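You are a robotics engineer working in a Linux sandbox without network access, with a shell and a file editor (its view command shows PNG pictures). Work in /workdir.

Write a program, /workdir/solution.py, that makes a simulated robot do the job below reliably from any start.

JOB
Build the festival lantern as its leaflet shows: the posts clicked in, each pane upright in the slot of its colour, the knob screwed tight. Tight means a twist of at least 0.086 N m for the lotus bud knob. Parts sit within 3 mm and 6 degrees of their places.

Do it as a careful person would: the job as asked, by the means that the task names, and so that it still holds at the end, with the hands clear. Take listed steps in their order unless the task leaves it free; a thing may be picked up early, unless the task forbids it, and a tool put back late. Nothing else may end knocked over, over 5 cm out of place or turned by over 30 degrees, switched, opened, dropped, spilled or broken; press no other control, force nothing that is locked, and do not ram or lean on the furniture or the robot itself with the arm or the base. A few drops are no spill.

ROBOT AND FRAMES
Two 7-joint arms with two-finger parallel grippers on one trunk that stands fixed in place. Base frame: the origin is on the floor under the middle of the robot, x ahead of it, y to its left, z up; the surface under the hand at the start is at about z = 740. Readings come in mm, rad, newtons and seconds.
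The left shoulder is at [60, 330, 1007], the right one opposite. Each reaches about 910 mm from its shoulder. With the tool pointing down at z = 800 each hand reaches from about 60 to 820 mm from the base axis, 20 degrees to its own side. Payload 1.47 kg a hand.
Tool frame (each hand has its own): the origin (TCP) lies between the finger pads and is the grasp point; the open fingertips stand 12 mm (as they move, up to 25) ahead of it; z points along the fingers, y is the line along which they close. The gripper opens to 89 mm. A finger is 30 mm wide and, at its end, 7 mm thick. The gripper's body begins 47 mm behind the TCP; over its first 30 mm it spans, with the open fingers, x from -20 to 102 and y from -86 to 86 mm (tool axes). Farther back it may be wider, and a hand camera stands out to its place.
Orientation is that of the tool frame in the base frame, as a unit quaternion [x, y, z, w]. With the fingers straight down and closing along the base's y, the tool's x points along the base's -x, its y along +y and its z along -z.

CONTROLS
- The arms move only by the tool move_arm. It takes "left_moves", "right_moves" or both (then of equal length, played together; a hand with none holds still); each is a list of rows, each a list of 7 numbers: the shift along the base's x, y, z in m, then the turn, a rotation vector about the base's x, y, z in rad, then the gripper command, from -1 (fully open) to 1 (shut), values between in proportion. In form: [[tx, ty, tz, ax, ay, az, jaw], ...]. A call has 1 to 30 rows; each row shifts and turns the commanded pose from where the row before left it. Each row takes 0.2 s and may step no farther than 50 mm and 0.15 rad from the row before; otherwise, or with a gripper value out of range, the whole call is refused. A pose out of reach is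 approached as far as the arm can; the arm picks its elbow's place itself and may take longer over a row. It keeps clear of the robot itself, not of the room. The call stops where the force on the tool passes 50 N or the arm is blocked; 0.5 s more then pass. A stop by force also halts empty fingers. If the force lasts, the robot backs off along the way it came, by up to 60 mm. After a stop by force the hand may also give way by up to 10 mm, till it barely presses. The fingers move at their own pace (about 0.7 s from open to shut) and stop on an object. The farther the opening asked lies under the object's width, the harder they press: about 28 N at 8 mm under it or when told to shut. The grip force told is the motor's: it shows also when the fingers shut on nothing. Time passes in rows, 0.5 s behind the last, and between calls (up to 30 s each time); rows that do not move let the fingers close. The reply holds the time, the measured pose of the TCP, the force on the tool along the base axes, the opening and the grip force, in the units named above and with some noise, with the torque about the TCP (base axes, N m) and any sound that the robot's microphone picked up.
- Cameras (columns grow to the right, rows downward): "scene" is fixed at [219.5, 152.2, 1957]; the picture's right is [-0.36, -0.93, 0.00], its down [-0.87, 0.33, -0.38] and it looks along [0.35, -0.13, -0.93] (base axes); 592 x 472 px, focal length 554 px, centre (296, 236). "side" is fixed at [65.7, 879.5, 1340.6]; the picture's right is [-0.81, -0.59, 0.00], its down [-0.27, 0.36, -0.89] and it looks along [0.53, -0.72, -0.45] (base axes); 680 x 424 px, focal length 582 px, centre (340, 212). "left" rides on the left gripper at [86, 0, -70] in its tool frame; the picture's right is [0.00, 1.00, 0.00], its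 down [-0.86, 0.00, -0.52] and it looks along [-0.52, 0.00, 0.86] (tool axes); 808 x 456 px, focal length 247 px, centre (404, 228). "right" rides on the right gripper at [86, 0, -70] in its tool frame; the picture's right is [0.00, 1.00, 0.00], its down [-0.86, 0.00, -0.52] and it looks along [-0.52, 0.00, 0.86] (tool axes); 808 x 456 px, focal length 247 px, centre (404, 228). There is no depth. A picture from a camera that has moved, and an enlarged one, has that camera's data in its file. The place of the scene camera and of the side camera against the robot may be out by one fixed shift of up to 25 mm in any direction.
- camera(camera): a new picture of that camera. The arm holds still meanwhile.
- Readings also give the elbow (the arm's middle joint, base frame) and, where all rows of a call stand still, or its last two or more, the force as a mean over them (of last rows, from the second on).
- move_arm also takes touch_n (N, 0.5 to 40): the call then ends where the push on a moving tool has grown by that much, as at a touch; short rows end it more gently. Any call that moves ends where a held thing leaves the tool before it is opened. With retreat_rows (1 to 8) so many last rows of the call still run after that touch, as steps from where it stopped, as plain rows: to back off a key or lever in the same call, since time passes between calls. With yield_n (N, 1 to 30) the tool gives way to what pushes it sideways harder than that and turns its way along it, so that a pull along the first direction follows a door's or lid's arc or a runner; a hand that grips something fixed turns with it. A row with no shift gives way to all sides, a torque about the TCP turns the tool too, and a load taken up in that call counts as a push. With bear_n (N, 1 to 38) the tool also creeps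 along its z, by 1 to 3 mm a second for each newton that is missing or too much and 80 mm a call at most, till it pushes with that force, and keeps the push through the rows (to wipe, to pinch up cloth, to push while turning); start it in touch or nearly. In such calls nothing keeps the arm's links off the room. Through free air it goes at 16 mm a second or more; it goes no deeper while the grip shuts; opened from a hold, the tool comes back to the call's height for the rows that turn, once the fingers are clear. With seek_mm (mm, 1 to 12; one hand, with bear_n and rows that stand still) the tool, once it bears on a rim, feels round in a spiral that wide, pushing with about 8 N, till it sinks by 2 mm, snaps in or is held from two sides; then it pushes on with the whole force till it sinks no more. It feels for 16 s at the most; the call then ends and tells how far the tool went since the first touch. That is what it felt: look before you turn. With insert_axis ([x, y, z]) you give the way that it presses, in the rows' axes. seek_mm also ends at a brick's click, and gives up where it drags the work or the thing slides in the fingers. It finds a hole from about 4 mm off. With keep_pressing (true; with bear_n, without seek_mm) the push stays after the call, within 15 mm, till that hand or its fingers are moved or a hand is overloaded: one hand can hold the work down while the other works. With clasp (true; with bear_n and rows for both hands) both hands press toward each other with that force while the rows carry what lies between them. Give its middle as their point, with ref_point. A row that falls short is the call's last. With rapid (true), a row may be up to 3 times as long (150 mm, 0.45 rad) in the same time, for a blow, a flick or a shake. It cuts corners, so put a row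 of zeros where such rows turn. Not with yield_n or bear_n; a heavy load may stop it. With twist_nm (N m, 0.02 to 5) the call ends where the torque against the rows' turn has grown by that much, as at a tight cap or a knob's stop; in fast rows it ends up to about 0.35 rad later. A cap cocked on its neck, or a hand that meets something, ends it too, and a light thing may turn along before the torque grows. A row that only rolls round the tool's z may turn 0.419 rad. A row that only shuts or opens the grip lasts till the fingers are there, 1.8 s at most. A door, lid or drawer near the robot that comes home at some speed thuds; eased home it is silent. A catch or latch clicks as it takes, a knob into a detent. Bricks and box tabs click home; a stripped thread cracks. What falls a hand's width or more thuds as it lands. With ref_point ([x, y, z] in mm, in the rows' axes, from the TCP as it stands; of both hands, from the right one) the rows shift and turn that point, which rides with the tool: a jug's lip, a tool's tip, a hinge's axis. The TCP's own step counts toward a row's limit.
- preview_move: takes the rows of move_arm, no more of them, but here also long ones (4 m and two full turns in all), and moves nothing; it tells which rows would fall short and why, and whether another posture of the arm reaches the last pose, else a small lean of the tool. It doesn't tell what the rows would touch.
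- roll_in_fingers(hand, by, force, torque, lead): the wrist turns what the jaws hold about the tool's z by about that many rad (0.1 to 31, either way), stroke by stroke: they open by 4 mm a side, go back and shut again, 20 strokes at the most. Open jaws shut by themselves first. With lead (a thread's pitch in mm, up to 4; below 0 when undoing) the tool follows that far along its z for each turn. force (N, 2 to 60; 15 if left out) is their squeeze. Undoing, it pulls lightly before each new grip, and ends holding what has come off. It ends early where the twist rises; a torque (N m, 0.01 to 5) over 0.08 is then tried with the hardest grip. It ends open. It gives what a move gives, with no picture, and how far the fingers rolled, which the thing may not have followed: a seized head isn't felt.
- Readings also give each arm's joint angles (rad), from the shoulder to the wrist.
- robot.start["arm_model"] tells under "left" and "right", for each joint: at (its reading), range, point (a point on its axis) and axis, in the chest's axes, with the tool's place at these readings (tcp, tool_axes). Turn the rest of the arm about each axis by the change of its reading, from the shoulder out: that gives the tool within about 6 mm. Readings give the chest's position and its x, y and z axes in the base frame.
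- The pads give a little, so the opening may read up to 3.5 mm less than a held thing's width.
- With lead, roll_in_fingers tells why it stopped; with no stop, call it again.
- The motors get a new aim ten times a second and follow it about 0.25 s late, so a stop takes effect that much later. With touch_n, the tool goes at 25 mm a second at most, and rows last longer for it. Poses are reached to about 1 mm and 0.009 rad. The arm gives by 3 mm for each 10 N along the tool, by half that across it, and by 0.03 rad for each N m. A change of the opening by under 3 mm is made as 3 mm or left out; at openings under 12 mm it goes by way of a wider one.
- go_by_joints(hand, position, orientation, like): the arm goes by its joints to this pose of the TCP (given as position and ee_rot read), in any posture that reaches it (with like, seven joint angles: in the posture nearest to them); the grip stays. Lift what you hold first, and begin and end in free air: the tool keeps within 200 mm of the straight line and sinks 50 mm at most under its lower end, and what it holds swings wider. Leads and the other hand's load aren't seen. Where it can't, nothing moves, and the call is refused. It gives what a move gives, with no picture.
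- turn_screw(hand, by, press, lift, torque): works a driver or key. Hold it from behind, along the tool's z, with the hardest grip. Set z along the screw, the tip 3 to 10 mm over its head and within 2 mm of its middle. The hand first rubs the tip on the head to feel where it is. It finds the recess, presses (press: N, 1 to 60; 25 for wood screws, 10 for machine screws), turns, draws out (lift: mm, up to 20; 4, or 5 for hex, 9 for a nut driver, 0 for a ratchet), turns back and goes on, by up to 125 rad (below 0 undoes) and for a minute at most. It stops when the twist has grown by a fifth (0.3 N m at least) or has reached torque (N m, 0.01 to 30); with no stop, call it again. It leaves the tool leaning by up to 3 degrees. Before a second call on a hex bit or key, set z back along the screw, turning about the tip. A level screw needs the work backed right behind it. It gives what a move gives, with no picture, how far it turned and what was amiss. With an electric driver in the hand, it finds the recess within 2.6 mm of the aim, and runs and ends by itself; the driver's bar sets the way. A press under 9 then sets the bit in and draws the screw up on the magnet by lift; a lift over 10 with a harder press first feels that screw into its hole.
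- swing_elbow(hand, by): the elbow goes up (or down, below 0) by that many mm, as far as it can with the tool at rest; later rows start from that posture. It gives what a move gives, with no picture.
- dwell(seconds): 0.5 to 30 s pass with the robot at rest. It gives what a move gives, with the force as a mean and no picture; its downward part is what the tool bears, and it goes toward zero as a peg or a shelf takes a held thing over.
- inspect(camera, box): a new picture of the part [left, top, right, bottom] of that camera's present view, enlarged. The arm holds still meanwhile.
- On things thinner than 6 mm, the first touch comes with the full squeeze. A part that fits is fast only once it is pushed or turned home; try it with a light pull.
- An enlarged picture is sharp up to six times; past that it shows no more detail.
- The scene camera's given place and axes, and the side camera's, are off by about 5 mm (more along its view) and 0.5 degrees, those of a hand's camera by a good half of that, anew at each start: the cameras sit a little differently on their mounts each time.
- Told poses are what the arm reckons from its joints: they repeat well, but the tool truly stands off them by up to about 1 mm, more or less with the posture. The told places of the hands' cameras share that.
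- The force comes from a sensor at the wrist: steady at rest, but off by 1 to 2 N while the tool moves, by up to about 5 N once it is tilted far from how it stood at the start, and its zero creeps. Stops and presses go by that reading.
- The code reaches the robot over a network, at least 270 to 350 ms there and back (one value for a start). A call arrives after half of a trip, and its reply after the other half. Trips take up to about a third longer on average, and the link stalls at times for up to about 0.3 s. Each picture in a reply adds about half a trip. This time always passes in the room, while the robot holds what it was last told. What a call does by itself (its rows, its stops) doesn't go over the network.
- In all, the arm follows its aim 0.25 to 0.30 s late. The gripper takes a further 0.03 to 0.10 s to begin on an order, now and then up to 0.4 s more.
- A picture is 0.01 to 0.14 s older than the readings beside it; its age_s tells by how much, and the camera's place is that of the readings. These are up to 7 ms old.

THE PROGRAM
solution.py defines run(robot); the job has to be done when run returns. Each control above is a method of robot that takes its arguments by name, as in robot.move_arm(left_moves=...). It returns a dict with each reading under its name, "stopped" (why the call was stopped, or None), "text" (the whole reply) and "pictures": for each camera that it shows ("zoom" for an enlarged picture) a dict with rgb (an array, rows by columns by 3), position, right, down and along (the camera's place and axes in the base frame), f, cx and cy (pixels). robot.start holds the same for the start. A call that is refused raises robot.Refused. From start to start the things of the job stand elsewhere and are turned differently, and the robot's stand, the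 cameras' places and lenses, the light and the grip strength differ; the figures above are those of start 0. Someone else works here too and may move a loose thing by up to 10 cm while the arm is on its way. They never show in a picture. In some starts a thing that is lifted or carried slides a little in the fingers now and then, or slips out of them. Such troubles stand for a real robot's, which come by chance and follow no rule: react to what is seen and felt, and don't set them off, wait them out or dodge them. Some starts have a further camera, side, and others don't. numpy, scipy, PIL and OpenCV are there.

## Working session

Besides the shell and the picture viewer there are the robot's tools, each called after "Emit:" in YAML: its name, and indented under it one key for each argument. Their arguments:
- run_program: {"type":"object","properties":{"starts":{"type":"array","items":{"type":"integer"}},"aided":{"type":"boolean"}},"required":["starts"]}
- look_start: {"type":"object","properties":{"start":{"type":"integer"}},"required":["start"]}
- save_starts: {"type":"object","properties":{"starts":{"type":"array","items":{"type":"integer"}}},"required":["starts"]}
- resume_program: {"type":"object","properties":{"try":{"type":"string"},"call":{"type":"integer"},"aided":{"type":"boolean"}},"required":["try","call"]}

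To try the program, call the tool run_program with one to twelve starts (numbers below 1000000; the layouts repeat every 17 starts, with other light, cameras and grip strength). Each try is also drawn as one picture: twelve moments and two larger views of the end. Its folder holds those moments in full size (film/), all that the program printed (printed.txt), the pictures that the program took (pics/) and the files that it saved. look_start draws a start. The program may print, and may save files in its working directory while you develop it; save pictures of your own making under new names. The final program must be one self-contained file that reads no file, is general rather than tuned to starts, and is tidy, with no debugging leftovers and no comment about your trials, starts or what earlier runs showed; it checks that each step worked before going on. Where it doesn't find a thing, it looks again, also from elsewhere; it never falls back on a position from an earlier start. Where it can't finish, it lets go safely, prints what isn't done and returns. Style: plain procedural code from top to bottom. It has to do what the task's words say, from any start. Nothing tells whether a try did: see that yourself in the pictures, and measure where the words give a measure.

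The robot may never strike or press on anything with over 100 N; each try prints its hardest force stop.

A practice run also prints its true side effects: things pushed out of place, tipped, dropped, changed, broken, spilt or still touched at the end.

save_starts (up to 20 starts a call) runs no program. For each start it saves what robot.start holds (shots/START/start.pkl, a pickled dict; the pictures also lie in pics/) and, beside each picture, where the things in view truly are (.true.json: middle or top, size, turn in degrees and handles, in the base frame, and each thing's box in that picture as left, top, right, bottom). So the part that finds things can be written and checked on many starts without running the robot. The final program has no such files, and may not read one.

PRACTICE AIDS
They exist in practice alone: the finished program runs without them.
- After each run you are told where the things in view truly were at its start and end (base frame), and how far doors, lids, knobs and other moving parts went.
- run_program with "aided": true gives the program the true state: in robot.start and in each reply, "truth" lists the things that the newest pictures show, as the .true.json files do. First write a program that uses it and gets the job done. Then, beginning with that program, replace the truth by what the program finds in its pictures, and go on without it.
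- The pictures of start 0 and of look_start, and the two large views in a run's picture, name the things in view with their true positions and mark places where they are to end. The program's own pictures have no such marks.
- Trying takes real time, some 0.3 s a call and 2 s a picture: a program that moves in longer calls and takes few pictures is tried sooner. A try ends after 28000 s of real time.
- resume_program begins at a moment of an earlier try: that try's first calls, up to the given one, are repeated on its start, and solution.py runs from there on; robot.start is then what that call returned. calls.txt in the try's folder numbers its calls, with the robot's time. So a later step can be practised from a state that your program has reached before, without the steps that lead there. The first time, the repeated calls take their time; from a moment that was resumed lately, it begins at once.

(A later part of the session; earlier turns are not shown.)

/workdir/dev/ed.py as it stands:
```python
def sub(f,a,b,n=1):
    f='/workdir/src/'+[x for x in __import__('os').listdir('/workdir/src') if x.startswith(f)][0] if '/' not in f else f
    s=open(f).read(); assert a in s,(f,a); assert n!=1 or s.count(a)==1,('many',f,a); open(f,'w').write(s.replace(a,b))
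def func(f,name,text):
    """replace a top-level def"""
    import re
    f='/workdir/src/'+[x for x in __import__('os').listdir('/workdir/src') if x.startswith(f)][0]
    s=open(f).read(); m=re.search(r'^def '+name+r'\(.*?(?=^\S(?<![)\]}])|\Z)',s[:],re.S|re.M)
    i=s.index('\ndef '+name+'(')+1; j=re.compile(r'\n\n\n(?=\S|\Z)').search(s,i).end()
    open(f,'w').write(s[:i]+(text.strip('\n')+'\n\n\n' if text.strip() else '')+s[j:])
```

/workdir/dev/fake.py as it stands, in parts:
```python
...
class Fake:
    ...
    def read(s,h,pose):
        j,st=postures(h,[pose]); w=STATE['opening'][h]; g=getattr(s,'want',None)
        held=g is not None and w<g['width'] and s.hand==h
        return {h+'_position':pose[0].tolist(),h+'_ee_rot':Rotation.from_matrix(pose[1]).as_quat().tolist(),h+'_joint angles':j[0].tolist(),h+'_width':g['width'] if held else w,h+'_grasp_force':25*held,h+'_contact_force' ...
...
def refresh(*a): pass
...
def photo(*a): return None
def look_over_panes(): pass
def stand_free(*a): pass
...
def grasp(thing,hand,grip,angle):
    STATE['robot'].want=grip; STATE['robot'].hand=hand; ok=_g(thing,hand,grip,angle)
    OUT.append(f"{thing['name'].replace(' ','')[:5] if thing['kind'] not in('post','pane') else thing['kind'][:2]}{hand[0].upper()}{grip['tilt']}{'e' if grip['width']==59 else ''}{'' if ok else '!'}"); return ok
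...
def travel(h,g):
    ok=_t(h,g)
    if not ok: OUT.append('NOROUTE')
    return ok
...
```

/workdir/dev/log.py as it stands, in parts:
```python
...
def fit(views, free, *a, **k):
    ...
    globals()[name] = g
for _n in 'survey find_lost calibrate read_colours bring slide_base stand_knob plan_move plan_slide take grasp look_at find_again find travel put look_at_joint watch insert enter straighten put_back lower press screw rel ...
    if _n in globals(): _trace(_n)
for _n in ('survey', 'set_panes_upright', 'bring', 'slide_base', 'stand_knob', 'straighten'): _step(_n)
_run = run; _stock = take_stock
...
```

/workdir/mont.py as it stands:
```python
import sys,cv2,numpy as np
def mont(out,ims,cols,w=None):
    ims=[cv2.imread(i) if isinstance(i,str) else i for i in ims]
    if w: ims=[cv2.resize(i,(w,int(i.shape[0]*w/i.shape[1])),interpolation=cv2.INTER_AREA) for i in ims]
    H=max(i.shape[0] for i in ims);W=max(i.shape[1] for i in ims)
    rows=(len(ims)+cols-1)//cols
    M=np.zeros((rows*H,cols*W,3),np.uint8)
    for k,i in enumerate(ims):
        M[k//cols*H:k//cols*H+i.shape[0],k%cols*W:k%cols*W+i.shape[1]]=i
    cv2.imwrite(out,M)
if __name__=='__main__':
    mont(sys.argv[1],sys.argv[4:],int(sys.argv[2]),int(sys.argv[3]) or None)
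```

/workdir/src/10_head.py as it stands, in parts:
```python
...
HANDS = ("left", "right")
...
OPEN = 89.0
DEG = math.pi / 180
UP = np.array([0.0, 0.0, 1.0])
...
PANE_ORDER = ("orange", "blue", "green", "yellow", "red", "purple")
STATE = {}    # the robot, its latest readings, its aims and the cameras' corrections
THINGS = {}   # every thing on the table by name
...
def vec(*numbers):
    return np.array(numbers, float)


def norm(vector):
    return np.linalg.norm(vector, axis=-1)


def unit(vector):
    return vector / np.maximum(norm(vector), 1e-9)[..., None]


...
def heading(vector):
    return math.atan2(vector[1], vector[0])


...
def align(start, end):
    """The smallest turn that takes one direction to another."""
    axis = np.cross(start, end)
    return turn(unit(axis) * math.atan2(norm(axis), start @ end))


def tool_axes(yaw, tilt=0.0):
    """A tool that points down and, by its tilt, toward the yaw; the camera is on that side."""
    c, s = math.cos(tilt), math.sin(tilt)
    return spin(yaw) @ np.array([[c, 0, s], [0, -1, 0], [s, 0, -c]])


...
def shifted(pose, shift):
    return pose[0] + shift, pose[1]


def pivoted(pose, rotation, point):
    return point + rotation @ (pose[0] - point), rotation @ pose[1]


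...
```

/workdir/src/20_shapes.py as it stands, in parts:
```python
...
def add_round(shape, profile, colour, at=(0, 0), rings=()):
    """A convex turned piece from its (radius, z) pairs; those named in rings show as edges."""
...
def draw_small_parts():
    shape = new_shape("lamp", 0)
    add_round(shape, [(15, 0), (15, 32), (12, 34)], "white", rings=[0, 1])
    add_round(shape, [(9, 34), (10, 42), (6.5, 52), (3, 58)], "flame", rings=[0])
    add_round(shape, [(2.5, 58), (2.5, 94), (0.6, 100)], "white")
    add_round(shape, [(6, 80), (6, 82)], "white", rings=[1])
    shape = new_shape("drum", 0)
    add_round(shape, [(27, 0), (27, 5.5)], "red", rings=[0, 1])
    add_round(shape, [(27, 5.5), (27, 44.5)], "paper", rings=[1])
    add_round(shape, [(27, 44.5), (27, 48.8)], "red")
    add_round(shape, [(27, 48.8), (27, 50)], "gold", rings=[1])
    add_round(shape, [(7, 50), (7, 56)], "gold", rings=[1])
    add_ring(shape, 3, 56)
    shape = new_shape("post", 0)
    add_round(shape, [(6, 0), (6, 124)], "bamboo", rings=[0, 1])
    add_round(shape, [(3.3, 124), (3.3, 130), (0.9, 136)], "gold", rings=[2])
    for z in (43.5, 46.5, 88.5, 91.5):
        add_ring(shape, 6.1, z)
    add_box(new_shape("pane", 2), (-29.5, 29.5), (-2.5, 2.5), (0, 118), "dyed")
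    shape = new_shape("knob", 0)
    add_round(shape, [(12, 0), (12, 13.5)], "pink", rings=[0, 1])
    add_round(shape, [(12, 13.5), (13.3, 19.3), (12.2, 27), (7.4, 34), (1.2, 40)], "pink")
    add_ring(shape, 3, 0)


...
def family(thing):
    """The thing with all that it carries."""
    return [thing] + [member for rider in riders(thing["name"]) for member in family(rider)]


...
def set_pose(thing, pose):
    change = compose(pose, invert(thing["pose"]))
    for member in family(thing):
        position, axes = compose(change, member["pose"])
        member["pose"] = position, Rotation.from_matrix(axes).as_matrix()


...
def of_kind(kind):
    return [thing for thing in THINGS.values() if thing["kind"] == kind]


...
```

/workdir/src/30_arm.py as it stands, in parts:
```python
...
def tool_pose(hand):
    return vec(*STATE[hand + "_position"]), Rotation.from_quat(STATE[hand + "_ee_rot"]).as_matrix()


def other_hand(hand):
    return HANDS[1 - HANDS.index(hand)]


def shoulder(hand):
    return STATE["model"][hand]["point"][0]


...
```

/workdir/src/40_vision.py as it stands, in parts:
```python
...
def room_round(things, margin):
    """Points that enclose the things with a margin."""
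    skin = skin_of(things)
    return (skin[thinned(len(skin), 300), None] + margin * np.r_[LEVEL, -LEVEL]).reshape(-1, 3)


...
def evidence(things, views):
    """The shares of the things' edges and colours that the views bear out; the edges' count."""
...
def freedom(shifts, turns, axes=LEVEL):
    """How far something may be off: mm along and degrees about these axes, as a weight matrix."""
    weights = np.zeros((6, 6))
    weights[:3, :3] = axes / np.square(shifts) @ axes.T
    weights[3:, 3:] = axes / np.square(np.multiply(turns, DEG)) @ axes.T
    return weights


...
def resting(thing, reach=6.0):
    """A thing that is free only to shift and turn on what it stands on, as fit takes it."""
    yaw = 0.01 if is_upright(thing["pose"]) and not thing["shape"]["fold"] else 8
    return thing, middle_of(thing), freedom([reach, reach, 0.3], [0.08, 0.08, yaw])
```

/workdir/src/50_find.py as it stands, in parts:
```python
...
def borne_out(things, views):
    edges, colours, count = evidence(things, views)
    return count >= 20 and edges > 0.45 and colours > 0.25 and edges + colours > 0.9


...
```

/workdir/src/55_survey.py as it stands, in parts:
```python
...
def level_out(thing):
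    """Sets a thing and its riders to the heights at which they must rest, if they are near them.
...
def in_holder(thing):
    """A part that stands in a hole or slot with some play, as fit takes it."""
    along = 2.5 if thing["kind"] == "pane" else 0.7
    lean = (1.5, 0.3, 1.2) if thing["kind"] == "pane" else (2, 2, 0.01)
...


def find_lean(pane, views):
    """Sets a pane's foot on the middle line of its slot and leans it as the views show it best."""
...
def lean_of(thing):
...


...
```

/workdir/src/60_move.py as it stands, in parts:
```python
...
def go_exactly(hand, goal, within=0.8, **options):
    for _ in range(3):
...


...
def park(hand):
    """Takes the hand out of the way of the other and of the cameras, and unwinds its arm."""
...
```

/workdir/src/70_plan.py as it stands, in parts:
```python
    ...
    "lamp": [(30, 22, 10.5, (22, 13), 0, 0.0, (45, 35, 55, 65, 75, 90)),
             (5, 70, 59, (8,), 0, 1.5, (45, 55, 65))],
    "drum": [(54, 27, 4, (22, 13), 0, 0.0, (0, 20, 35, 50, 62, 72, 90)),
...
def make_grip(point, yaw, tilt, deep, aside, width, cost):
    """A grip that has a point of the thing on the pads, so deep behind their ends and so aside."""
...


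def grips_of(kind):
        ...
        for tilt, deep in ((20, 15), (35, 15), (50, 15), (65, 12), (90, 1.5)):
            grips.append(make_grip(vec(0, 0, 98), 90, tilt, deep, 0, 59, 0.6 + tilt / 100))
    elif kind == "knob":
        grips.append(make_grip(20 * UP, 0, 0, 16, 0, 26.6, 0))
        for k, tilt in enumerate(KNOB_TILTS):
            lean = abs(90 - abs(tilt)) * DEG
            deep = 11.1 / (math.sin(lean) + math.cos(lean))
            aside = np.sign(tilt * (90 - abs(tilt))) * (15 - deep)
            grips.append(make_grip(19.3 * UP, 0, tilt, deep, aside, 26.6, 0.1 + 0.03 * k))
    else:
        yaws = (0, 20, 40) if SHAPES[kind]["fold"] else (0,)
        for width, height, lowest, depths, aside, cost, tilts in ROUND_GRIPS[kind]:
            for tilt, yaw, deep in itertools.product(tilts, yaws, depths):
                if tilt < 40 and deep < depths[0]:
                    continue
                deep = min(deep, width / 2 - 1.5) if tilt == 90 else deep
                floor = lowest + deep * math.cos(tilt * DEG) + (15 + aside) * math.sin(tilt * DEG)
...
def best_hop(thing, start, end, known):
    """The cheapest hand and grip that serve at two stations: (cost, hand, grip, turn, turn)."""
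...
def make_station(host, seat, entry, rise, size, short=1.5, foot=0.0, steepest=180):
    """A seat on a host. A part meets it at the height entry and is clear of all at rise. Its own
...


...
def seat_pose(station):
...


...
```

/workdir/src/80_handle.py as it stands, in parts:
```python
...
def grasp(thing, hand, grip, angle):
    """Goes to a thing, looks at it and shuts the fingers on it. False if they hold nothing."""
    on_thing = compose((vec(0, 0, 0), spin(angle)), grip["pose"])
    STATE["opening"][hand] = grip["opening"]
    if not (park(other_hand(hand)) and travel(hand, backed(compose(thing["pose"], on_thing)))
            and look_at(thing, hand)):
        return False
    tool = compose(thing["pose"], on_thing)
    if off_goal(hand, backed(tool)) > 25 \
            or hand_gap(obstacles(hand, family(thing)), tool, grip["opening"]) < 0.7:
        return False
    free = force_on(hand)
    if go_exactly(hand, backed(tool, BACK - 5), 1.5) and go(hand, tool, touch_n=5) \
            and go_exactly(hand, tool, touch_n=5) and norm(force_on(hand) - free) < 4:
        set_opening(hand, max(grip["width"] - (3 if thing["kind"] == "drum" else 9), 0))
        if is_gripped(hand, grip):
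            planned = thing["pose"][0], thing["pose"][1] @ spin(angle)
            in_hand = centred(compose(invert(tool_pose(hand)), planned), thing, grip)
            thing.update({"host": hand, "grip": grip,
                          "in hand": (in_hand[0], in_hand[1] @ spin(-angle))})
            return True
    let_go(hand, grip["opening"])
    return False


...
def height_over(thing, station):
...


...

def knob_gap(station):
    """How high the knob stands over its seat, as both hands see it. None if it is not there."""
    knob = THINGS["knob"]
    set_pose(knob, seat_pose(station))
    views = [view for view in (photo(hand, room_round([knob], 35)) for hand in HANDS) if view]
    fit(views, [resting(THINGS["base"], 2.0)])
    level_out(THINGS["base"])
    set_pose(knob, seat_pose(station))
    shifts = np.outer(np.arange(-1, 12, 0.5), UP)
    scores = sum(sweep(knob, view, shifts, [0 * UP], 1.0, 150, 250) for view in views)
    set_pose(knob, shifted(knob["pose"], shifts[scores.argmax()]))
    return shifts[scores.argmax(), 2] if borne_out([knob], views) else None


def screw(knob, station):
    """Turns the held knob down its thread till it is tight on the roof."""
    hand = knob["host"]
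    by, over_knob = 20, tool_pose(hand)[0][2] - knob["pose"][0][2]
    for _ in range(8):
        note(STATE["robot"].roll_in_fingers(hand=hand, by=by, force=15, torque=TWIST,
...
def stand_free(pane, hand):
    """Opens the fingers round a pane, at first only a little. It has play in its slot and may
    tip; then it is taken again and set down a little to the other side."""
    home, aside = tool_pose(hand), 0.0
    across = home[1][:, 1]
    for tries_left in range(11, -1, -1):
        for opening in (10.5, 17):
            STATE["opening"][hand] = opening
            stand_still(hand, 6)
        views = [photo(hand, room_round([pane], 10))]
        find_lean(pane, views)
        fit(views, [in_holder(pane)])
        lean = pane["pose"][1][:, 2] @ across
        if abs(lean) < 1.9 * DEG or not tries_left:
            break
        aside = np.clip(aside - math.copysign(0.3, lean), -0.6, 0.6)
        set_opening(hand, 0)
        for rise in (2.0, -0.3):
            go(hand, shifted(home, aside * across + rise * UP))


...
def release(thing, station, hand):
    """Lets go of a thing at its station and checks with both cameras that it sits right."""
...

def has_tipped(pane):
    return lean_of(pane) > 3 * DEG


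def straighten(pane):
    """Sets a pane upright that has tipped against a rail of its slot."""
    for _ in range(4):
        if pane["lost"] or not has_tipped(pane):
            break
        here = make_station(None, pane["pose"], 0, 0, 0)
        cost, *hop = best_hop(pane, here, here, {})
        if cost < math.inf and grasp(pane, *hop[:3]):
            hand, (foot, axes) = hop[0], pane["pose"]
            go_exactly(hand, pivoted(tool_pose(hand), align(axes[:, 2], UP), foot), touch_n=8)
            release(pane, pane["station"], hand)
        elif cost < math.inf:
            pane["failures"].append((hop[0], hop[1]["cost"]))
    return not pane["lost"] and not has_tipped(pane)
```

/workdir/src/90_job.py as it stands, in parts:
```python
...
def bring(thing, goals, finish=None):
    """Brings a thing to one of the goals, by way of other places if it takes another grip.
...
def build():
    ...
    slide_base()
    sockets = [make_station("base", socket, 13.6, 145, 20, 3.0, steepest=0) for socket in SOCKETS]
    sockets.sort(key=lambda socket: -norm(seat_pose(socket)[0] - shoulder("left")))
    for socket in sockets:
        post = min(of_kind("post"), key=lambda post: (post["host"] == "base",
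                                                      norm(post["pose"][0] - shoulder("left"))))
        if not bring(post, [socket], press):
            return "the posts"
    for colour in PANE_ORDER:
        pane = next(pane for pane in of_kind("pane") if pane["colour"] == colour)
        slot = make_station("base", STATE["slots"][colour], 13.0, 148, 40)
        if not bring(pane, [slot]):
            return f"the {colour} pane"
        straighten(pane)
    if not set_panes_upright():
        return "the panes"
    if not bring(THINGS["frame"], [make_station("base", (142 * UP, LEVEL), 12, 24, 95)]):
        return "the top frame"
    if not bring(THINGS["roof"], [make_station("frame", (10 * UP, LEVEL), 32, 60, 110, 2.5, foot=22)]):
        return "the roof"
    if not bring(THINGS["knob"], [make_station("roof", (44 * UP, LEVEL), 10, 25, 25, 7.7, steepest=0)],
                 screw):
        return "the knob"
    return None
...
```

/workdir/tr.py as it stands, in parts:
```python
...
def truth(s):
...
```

```bash
cd /workdir
cat > /tmp/e2.py <<'E'
exec(open('dev/ed.py').read())
sub('20', '''    add_round(shape, [(12, 0), (12, 13.5)], "pink", rings=[0, 1])
    add_round(shape, [(12, 13.5), (13.3, 19.3), (12.2, 27), (7.4, 34), (1.2, 40)], "pink")
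''', '''    add_round(shape, [(12, -0.4), (12, 12.6)], "pink", rings=[0, 1])
    add_round(shape, [(12, 12.6), (13.3, 18.4), (12.2, 26.1), (7.4, 33.1), (1.2, 39.1)], "pink")
''')
sub('70', '''(5, 70, 59, (8,), 0, 1.5, (45, 55, 65))]''', '''(12, 81, 59, (10,), 0, 3.5, (45, 55, 65))]''')
sub('70', '''make_grip(19.3 * UP''', '''make_grip(18.4 * UP''')
sub('80', '''(3 if thing["kind"] == "drum" else 9)''', '''(5 if thing["kind"] == "drum" else 9)''')
func('80', 'knob_gap', '''def knob_gap(station):
    """How high the knob stands over its seat, as both hands see it. None if it is not there."""
    knob = THINGS["knob"]
    set_pose(knob, seat_pose(station))
    views = [view for view in (photo(hand, room_round([knob], 35)) for hand in HANDS) if view]
    fit(views, [resting(THINGS["base"], 2.0)])
    level_out(THINGS["base"])
    fits = []
    for gap in (0, 2, 4, 6):
        set_pose(knob, shifted(seat_pose(station), gap * UP))
        fit(views, [resting(THINGS["base"], 0.1),
                    (knob, knob["pose"][0], freedom([1.5, 1.5, 2], [1, 1, 0.01]))])
        if borne_out([knob], views):
            fits.append((evidence([knob], views)[0], knob["pose"]))
    if not fits:
        return None
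    set_pose(knob, max(fits, key=lambda pair: pair[0])[1])
    return height_over(knob, station)
''')
func('55', 'look_over_panes', '''def mean_leans(panes, take_views):
    """Leans the panes as three looks show them on average, for a free pane may be rocking."""
    ups = np.zeros((len(panes), 3))
    for _ in range(3):
        views = take_views()
        fit(views, [resting(THINGS["base"], 1.5)])
        for up, pane in zip(ups, panes):
            find_lean(pane, views)
        fit(views, [resting(THINGS["base"], 0.1)] + [in_holder(pane) for pane in panes])
        ups += [pane["pose"][1][:, 2] for pane in panes]
    for up, pane in zip(ups, panes):
        foot, axes = pane["pose"]
        set_pose(pane, (foot, align(axes[:, 2], unit(up)) @ axes))
    level_out(THINGS["base"])


def look_over_panes():
    """Measures from right above the open lantern how its panes lean. False if it can't."""
    base = THINGS["base"]
    hand = min(HANDS, key=lambda hand: norm(tool_pose(hand)[0] - base["pose"][0]))
    axes = tool_axes(heading(base["pose"][0] - shoulder(hand)), 0.54)
    STATE["opening"][hand] = OPEN
    if not (park(other_hand(hand))
            and travel(hand, (base["pose"][0] + 340 * UP - axes @ vec(86, 0, -70), axes))):
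        return False
    mean_leans(of_kind("pane"), lambda: [photo(hand, room_round(family(base), 10))])
    return True
''')
sub('80', '''        if abs(lean) < 1.9 * DEG or not tries_left:''', '''        if abs(lean) < 1.4 * DEG or not tries_left:''')
func('80', 'has_tipped', '')
func('80', 'straighten', '''def straighten(pane):
    """Takes a pane that leans against a rail of its slot and sets it upright."""
    here = make_station(None, pane["pose"], 0, 0, 0)
    cost, *hop = best_hop(pane, here, here, {})
    if cost < math.inf and grasp(pane, *hop[:3]):
        hand, (foot, axes) = hop[0], pane["pose"]
        go_exactly(hand, pivoted(tool_pose(hand), align(axes[:, 2], UP), foot), touch_n=8)
        release(pane, pane["station"], hand)
    elif cost < math.inf:
        pane["failures"].append((hop[0], hop[1]["cost"]))
''')
func('90', 'set_panes_upright', '''def set_pane(pane, slot):
    """Brings a pane to its slot, and straightens it as long as it tips there."""
    for _ in range(5):
        if not bring(pane, [slot]):
            return False
        if lean_of(pane) < 3 * DEG:
            break
        straighten(pane)
    return True


def set_panes_upright(slots):
    """Straightens the panes till all stand plumb: one that leans would tip at the next jolt."""
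    for _ in range(12):
        refresh()
        if not look_over_panes():
            continue
        pane = max(of_kind("pane"), key=lean_of)
        if lean_of(pane) < 1.1 * DEG:
            return True
        straighten(pane)
        if not set_pane(pane, slots[pane["colour"]]):
            return False
    return look_over_panes() and max(map(lean_of, of_kind("pane"))) < 2.5 * DEG
''')
sub('90', '''    for colour in PANE_ORDER:
        pane = next(pane for pane in of_kind("pane") if pane["colour"] == colour)
        slot = make_station("base", STATE["slots"][colour], 13.0, 148, 40)
        if not bring(pane, [slot]):
            return f"the {colour} pane"
        straighten(pane)
    if not set_panes_upright():
''', '''    slots = {colour: make_station("base", STATE["slots"][colour], 13.0, 148, 40)
             for colour in PANE_ORDER}
    for colour, slot in slots.items():
        if not set_pane(next(pane for pane in of_kind("pane") if pane["colour"] == colour), slot):
            return f"the {colour} pane"
    if not set_panes_upright(slots):
''')
E
python3 /tmp/e2.py; sed -i "s/('survey', 'set_panes_upright', 'bring', 'slide_base', 'stand_knob', 'straighten')/('survey', 'set_panes_upright', 'bring', 'slide_base', 'stand_knob', 'set_pane')/" dev/log.py; cat dev/off.py; cat dev/fake.py
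```

```text
# offline helpers
import glob,pickle,sys,time,json,os
sys.path.insert(0,'/workdir'); os.chdir('/workdir')
exec(''.join(open(f).read() for f in sorted(glob.glob('/workdir/src/*.py'))))
from mont import mont
from tr import truth
np.set_printoptions(suppress=True,precision=2,linewidth=170)
draw_shapes()
def init(d):
    STATE.clear(); THINGS.clear(); STATE.update({k:v for k,v in d.items() if k!='pictures'})
    read_arm_model(d)
    STATE['gains']={}; STATE['mounts']={c:ORIGIN for c in d['pictures']}
    STATE['first views']={c:make_view(c,p) for c,p in d['pictures'].items()}
def overlay(view,things,k=1):
    im=np.clip(view['rgb'][:,:,::-1],0,255).astype(np.uint8).copy()
    if k!=1: im=cv2.resize(im,None,fx=k,fy=k,interpolation=cv2.INTER_CUBIC)
    if not things: return im
    P,n=edges_in_sight(view,things,3000)
    for q in (project(view,P)+.5)*k-.5: cv2.circle(im,tuple((q*8).round().astype(int).tolist()),5,(255,255,0),-1,cv2.LINE_AA,3)
    return im
class Still:
    """a robot that stands parked; zooms are cut from saved tiles"""
    def __init__(s,d):
        s.start=d; s.d=d
        for t in d['tiles']: t['rgb']=cv2.imdecode(t['rgb'],1)
    def camera(s,camera): return {'pictures':{camera:s.d['pictures'][camera]}}
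    def inspect(s,camera,box):
        p=dict(s.d['pictures'][camera]); H,W=p['rgb'].shape[:2]; k=min(W/(box[2]-box[0]),H/(box[3]-box[1]))
        z=dict(p,f=p['f']*k,cx=(p['cx']-box[0])*k,cy=(p['cy']-box[1])*k); size=(round((box[2]-box[0])*k),round((box[3]-box[1])*k)); out=np.zeros((size[1],size[0],3),np.uint8)
        for t in [p]+(s.d['tiles'] if camera=='scene' else []):
            a=z['f']/t['f']; M=np.array([[a,0,z['cx']-.5-a*(t['cx']-.5)],[0,a,z['cy']-.5-a*(t['cy']-.5)]])
            cv2.warpAffine(t['rgb'],M,size,out,cv2.INTER_LINEAR,cv2.BORDER_TRANSPARENT)
        z['rgb']=out; return {'pictures':{'zoom':z}}
import zlib
def snap(run,fid):
    """state just before fit number fid of a run -> views, free, args"""
    d=glob.glob(f'/workdir/runs/{run}*')[0]; f=open(d+'/snaps.bin','rb')
    while True:
        k,b=pickle.load(f)
        if k>fid: break
        last=b
        if k==fid: break
    st,th,vs,(free,a)=pickle.loads(zlib.decompress(last)); STATE.clear(); STATE.update(st); THINGS.clear()
    for n,t in th.items(): THINGS[n]=dict(t,shape=SHAPES[t['kind']])
    for v in vs:
        js=[(abs(int(os.path.basename(j).split('_')[0])-v['call']*1.03),j) for j in glob.glob(d+'/pics/*.json') if (lambda c:abs(c['f']-v['f'])<.06 and norm(vec(*c['position'])-v['told'][0])<.11 and abs(c['cx']-.5-v['centre'][0])<.11)(json.load(open(j)))]
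        p=min(js)[1][:-4]+'png'; v['rgb']=cv2.imread(p)[:,:,::-1].astype(np.float32)*STATE['gains'].get(v['camera'],1); v['maps']={}
    return vs,[(THINGS[n],p,w) for n,p,w in free],a
# kinematic dry run with perfect sight: tests planning and routes only
exec(open('/workdir/dev/off.py').read())
KN={0:(404,46),1:(769,64),2:(503,155),3:(787,76),4:(498,35),5:(740,246),6:(761,66),7:(495,305),8:(521,356),9:(503,175),10:(731,213),11:(435,167),12:(513,253),13:(493,366),14:(760,120),15:(398,99),16:(432,358)}
LF={0:(807,307),1:(942,194),2:(835,289),3:(923,257),4:(952,304),5:(967,237),6:(961,314),7:(933,261),8:(914,358),9:(890,289),10:(935,335),11:(928,360),12:(951,296),13:(944,306),14:(919,258),15:(838,362),16:(936,328)}
class Fake:
    Refused=ValueError
    def __init__(s,d): s.start=d; s.t=0; s.worst=0
    def read(s,h,pose):
        j,st=postures(h,[pose]); w=STATE['opening'][h]; g=getattr(s,'want',None)
        held=g is not None and w<g['width'] and s.hand==h
        return {h+'_position':pose[0].tolist(),h+'_ee_rot':Rotation.from_matrix(pose[1]).as_quat().tolist(),h+'_joint angles':j[0].tolist(),h+'_width':g['width'] if held else w,h+'_grasp_force':25*held,h+'_contact_force':[0,0,0],'stopped':None,'text':'snap twist'}
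    def move_arm(s,**k):
        h='left' if 'left_moves' in k else 'right'; rows=np.array(k[h+'_moves']); s.t+=.2*len(rows)+.85
        assert norm(rows[:,:3]).max()<.05 and norm(rows[:,3:6]).max()<.15,(norm(rows[:,:3]).max(),norm(rows[:,3:6]).max())
        return s.read(h,STATE['aim'][h])
    def go_by_joints(s,hand,position,orientation,like): return s.read(hand,(vec(*position),Rotation.from_quat(orientation).as_matrix()))
    def roll_in_fingers(s,hand,**k): return s.read(hand,STATE['aim'][hand])
def survey():
    list_things(); T=truth(S); g=np.random.default_rng(SEED); J=lambda: g.uniform(-JIT,JIT,2)
    N={'lantern base':'base','lantern lamp':'lamp','shadow drum':'drum','top frame':'frame','lantern roof':'roof'}
    P=pickle.load(open('data/layouts.pkl','rb'))[S]
    for k,(x,y,a) in P.items(): set_pose(THINGS[k],(vec(x,y,TABLE),spin(a*DEG)))
    r=resting_poses('knob')[0]; place_middle(THINGS['knob'],(r[0],spin(g.uniform(0,6.28))@r[1]),KN[S]); place_middle(THINGS['leaflet'],(vec(0,0,TABLE),LEVEL),LF[S])
    for t in THINGS.values(): t['lost']=False
    ps=sorted(of_kind('pane'),key=lambda p:p['pose'][0][0])
    for p,c in zip(ps,'green orange red blue purple yellow'.split()): p['colour']=c
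    STATE['slots']=dict(zip(PANE_ORDER,SLOTS[::-1])); return True
def refresh(*a): pass
def look_at(*a): return True
def look_at_joint(*a): return True
def photo(*a): return None
def look_over_panes(): pass
def stand_free(*a): pass
def fit_seated(t,st,v):
    set_pose(t,(seat_pose(st)[0],t['pose'][1])); t['host']=st['host']; return True
def screw(*a): return True
def lower(thing,station):
    h=thing['host']; go(h,shifted(tool_pose(h),-height_over(thing,station)*UP)); return True
def insert(thing,station,angle): go(thing['host'],tool_over(thing,station,angle,0)); return True
_w=watch
def watch(*a):
    ok=_w(*a)
    if not ok: OUT.append('NOWATCH')
    elif os.environ.get('WV'): OUT.append(str(np.round(tool_pose(a[0])[0]-seat_pose(a[2])[0]).astype(int).tolist()).replace(' ','')+'%.1f'%STATE[a[0]+'_joint angles'][1])
    return ok
def press(*a): return True
_g=grasp
def grasp(thing,hand,grip,angle):
    STATE['robot'].want=grip; STATE['robot'].hand=hand; ok=_g(thing,hand,grip,angle)
    OUT.append(f"{thing['name'].replace(' ','')[:5] if thing['kind'] not in('post','pane') else thing['kind'][:2]}{hand[0].upper()}{grip['tilt']}{'e' if grip['width']==59 else ''}{'' if ok else '!'}"); return ok
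_t=travel
def travel(h,g):
    ok=_t(h,g)
    if not ok: OUT.append('NOROUTE')
    return ok
JIT=0;SEED=0
if __name__=='__main__':
  for S in eval(sys.argv[1]):
    SEED=S+100*int(sys.argv[2]); OUT=[]; t0=time.time(); R=Fake(pickle.load(open(f'shots/{S}/start.pkl','rb'))); take_stock(R)
    for h in HANDS: go_by_joints(h,parking_pose(h))
    u=build(); print(S,f'{time.time()-t0:.0f}s sim{R.t:.0f}',u or 'OK',THINGS['base']['pose'][0][:2].round(),' '.join(OUT),flush=True)
```

```bash
cd /workdir && ls && wc -l src/*.py && ls runs | tail -5 && df -h . | tail -1
```

```text
__pycache__
build.sh
data
dev
lg.sh
mk.sh
mont.py
pics
runs
shots
show.py
solution.py
src
start0
tr.py
v
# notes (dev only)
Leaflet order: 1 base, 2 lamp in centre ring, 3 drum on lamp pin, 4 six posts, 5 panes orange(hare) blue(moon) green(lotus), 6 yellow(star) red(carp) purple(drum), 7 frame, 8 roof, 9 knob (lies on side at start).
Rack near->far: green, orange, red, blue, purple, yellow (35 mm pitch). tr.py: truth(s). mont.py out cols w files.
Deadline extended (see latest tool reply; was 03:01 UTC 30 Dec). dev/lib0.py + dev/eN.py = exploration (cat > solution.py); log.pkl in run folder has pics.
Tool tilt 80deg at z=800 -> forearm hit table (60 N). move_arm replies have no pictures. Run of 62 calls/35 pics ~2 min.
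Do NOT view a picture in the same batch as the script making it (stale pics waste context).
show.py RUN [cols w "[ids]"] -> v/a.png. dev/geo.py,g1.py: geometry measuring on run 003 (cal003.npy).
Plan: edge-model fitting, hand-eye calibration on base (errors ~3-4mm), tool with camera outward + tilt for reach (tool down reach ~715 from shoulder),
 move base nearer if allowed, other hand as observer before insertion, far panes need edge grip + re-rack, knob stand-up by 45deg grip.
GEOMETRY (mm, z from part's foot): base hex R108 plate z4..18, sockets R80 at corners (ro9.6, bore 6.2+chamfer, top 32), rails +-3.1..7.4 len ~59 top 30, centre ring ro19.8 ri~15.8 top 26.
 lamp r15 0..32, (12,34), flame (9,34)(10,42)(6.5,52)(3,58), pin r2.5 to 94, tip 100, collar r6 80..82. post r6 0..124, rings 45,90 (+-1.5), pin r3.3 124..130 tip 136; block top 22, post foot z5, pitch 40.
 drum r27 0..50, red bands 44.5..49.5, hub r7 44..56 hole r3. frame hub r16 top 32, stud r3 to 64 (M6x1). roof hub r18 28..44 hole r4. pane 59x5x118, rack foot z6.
Run 004 (start 1): base is loose (5 N), lifted by centre ring (TCP z 783.5, w 39) and moved 115 mm: NO side effect. Lamp placed OK (foot z 758). 
 Deltas seem relative to last COMMANDED pose (track it); each move has ~0.6mm/0.2deg random error, joints have deadband. Arm gets stuck in bad postures (joint 6/7 limit) -> need own IK + go_by_joints.
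 Drum at 887,-209 with tilt 45: 'arm is stretched'. Posts pressed with 30N seek: z mid 827 (foot 759), no click told yet.
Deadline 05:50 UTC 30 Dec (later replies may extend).
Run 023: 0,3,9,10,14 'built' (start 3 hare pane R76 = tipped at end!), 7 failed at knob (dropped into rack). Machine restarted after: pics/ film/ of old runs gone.
[ctx8] knob rim touch at TCP 974.6 in all runs (kinematic z repeatable to 0.3; vision z biased ~1 mm) -> heights snapped to nominal. Watcher view backlit -> matches() failed repeatedly (023_start3 640 s). Panes tip LATER in ~4/36 (jiggle?) -> PEEK experiment
Run 024 (aided+PEEK 11,13,15,16): panes leaning 2deg ALL tip later, upright ones survive screw; knocks in enter tip neighbours. knob model 1 mm too high -> knob_gap None -> re-took knob with roof. Start 11: pane slipped out over rack, leaning 20deg (need general 6-DoF recovery). dev/pk.py RUN = tilt changes
PLAN ctx8: (1) small fixes knob model/drum squeeze/lamp collar/lean look-over by hand cam; (2) dropped things: general 6-DoF finder (CEM on colour+edges, multi view), corner grips for lying things, HAND-OVER for pane/post, emblem cue for pane top; dev drop hook; (3) final pane check (+undo) ; (4) safe let-go
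   113 src/10_head.py
   236 src/20_shapes.py
   145 src/30_arm.py
   410 src/40_vision.py
   157 src/50_find.py
   267 src/55_survey.py
   228 src/60_move.py
   218 src/70_plan.py
   397 src/80_handle.py
   143 src/90_job.py
  2314 total
023_start9
024_start11
024_start13
024_start15
024_start16
/dev/vda        252G  2.8G   79G   4% /
```

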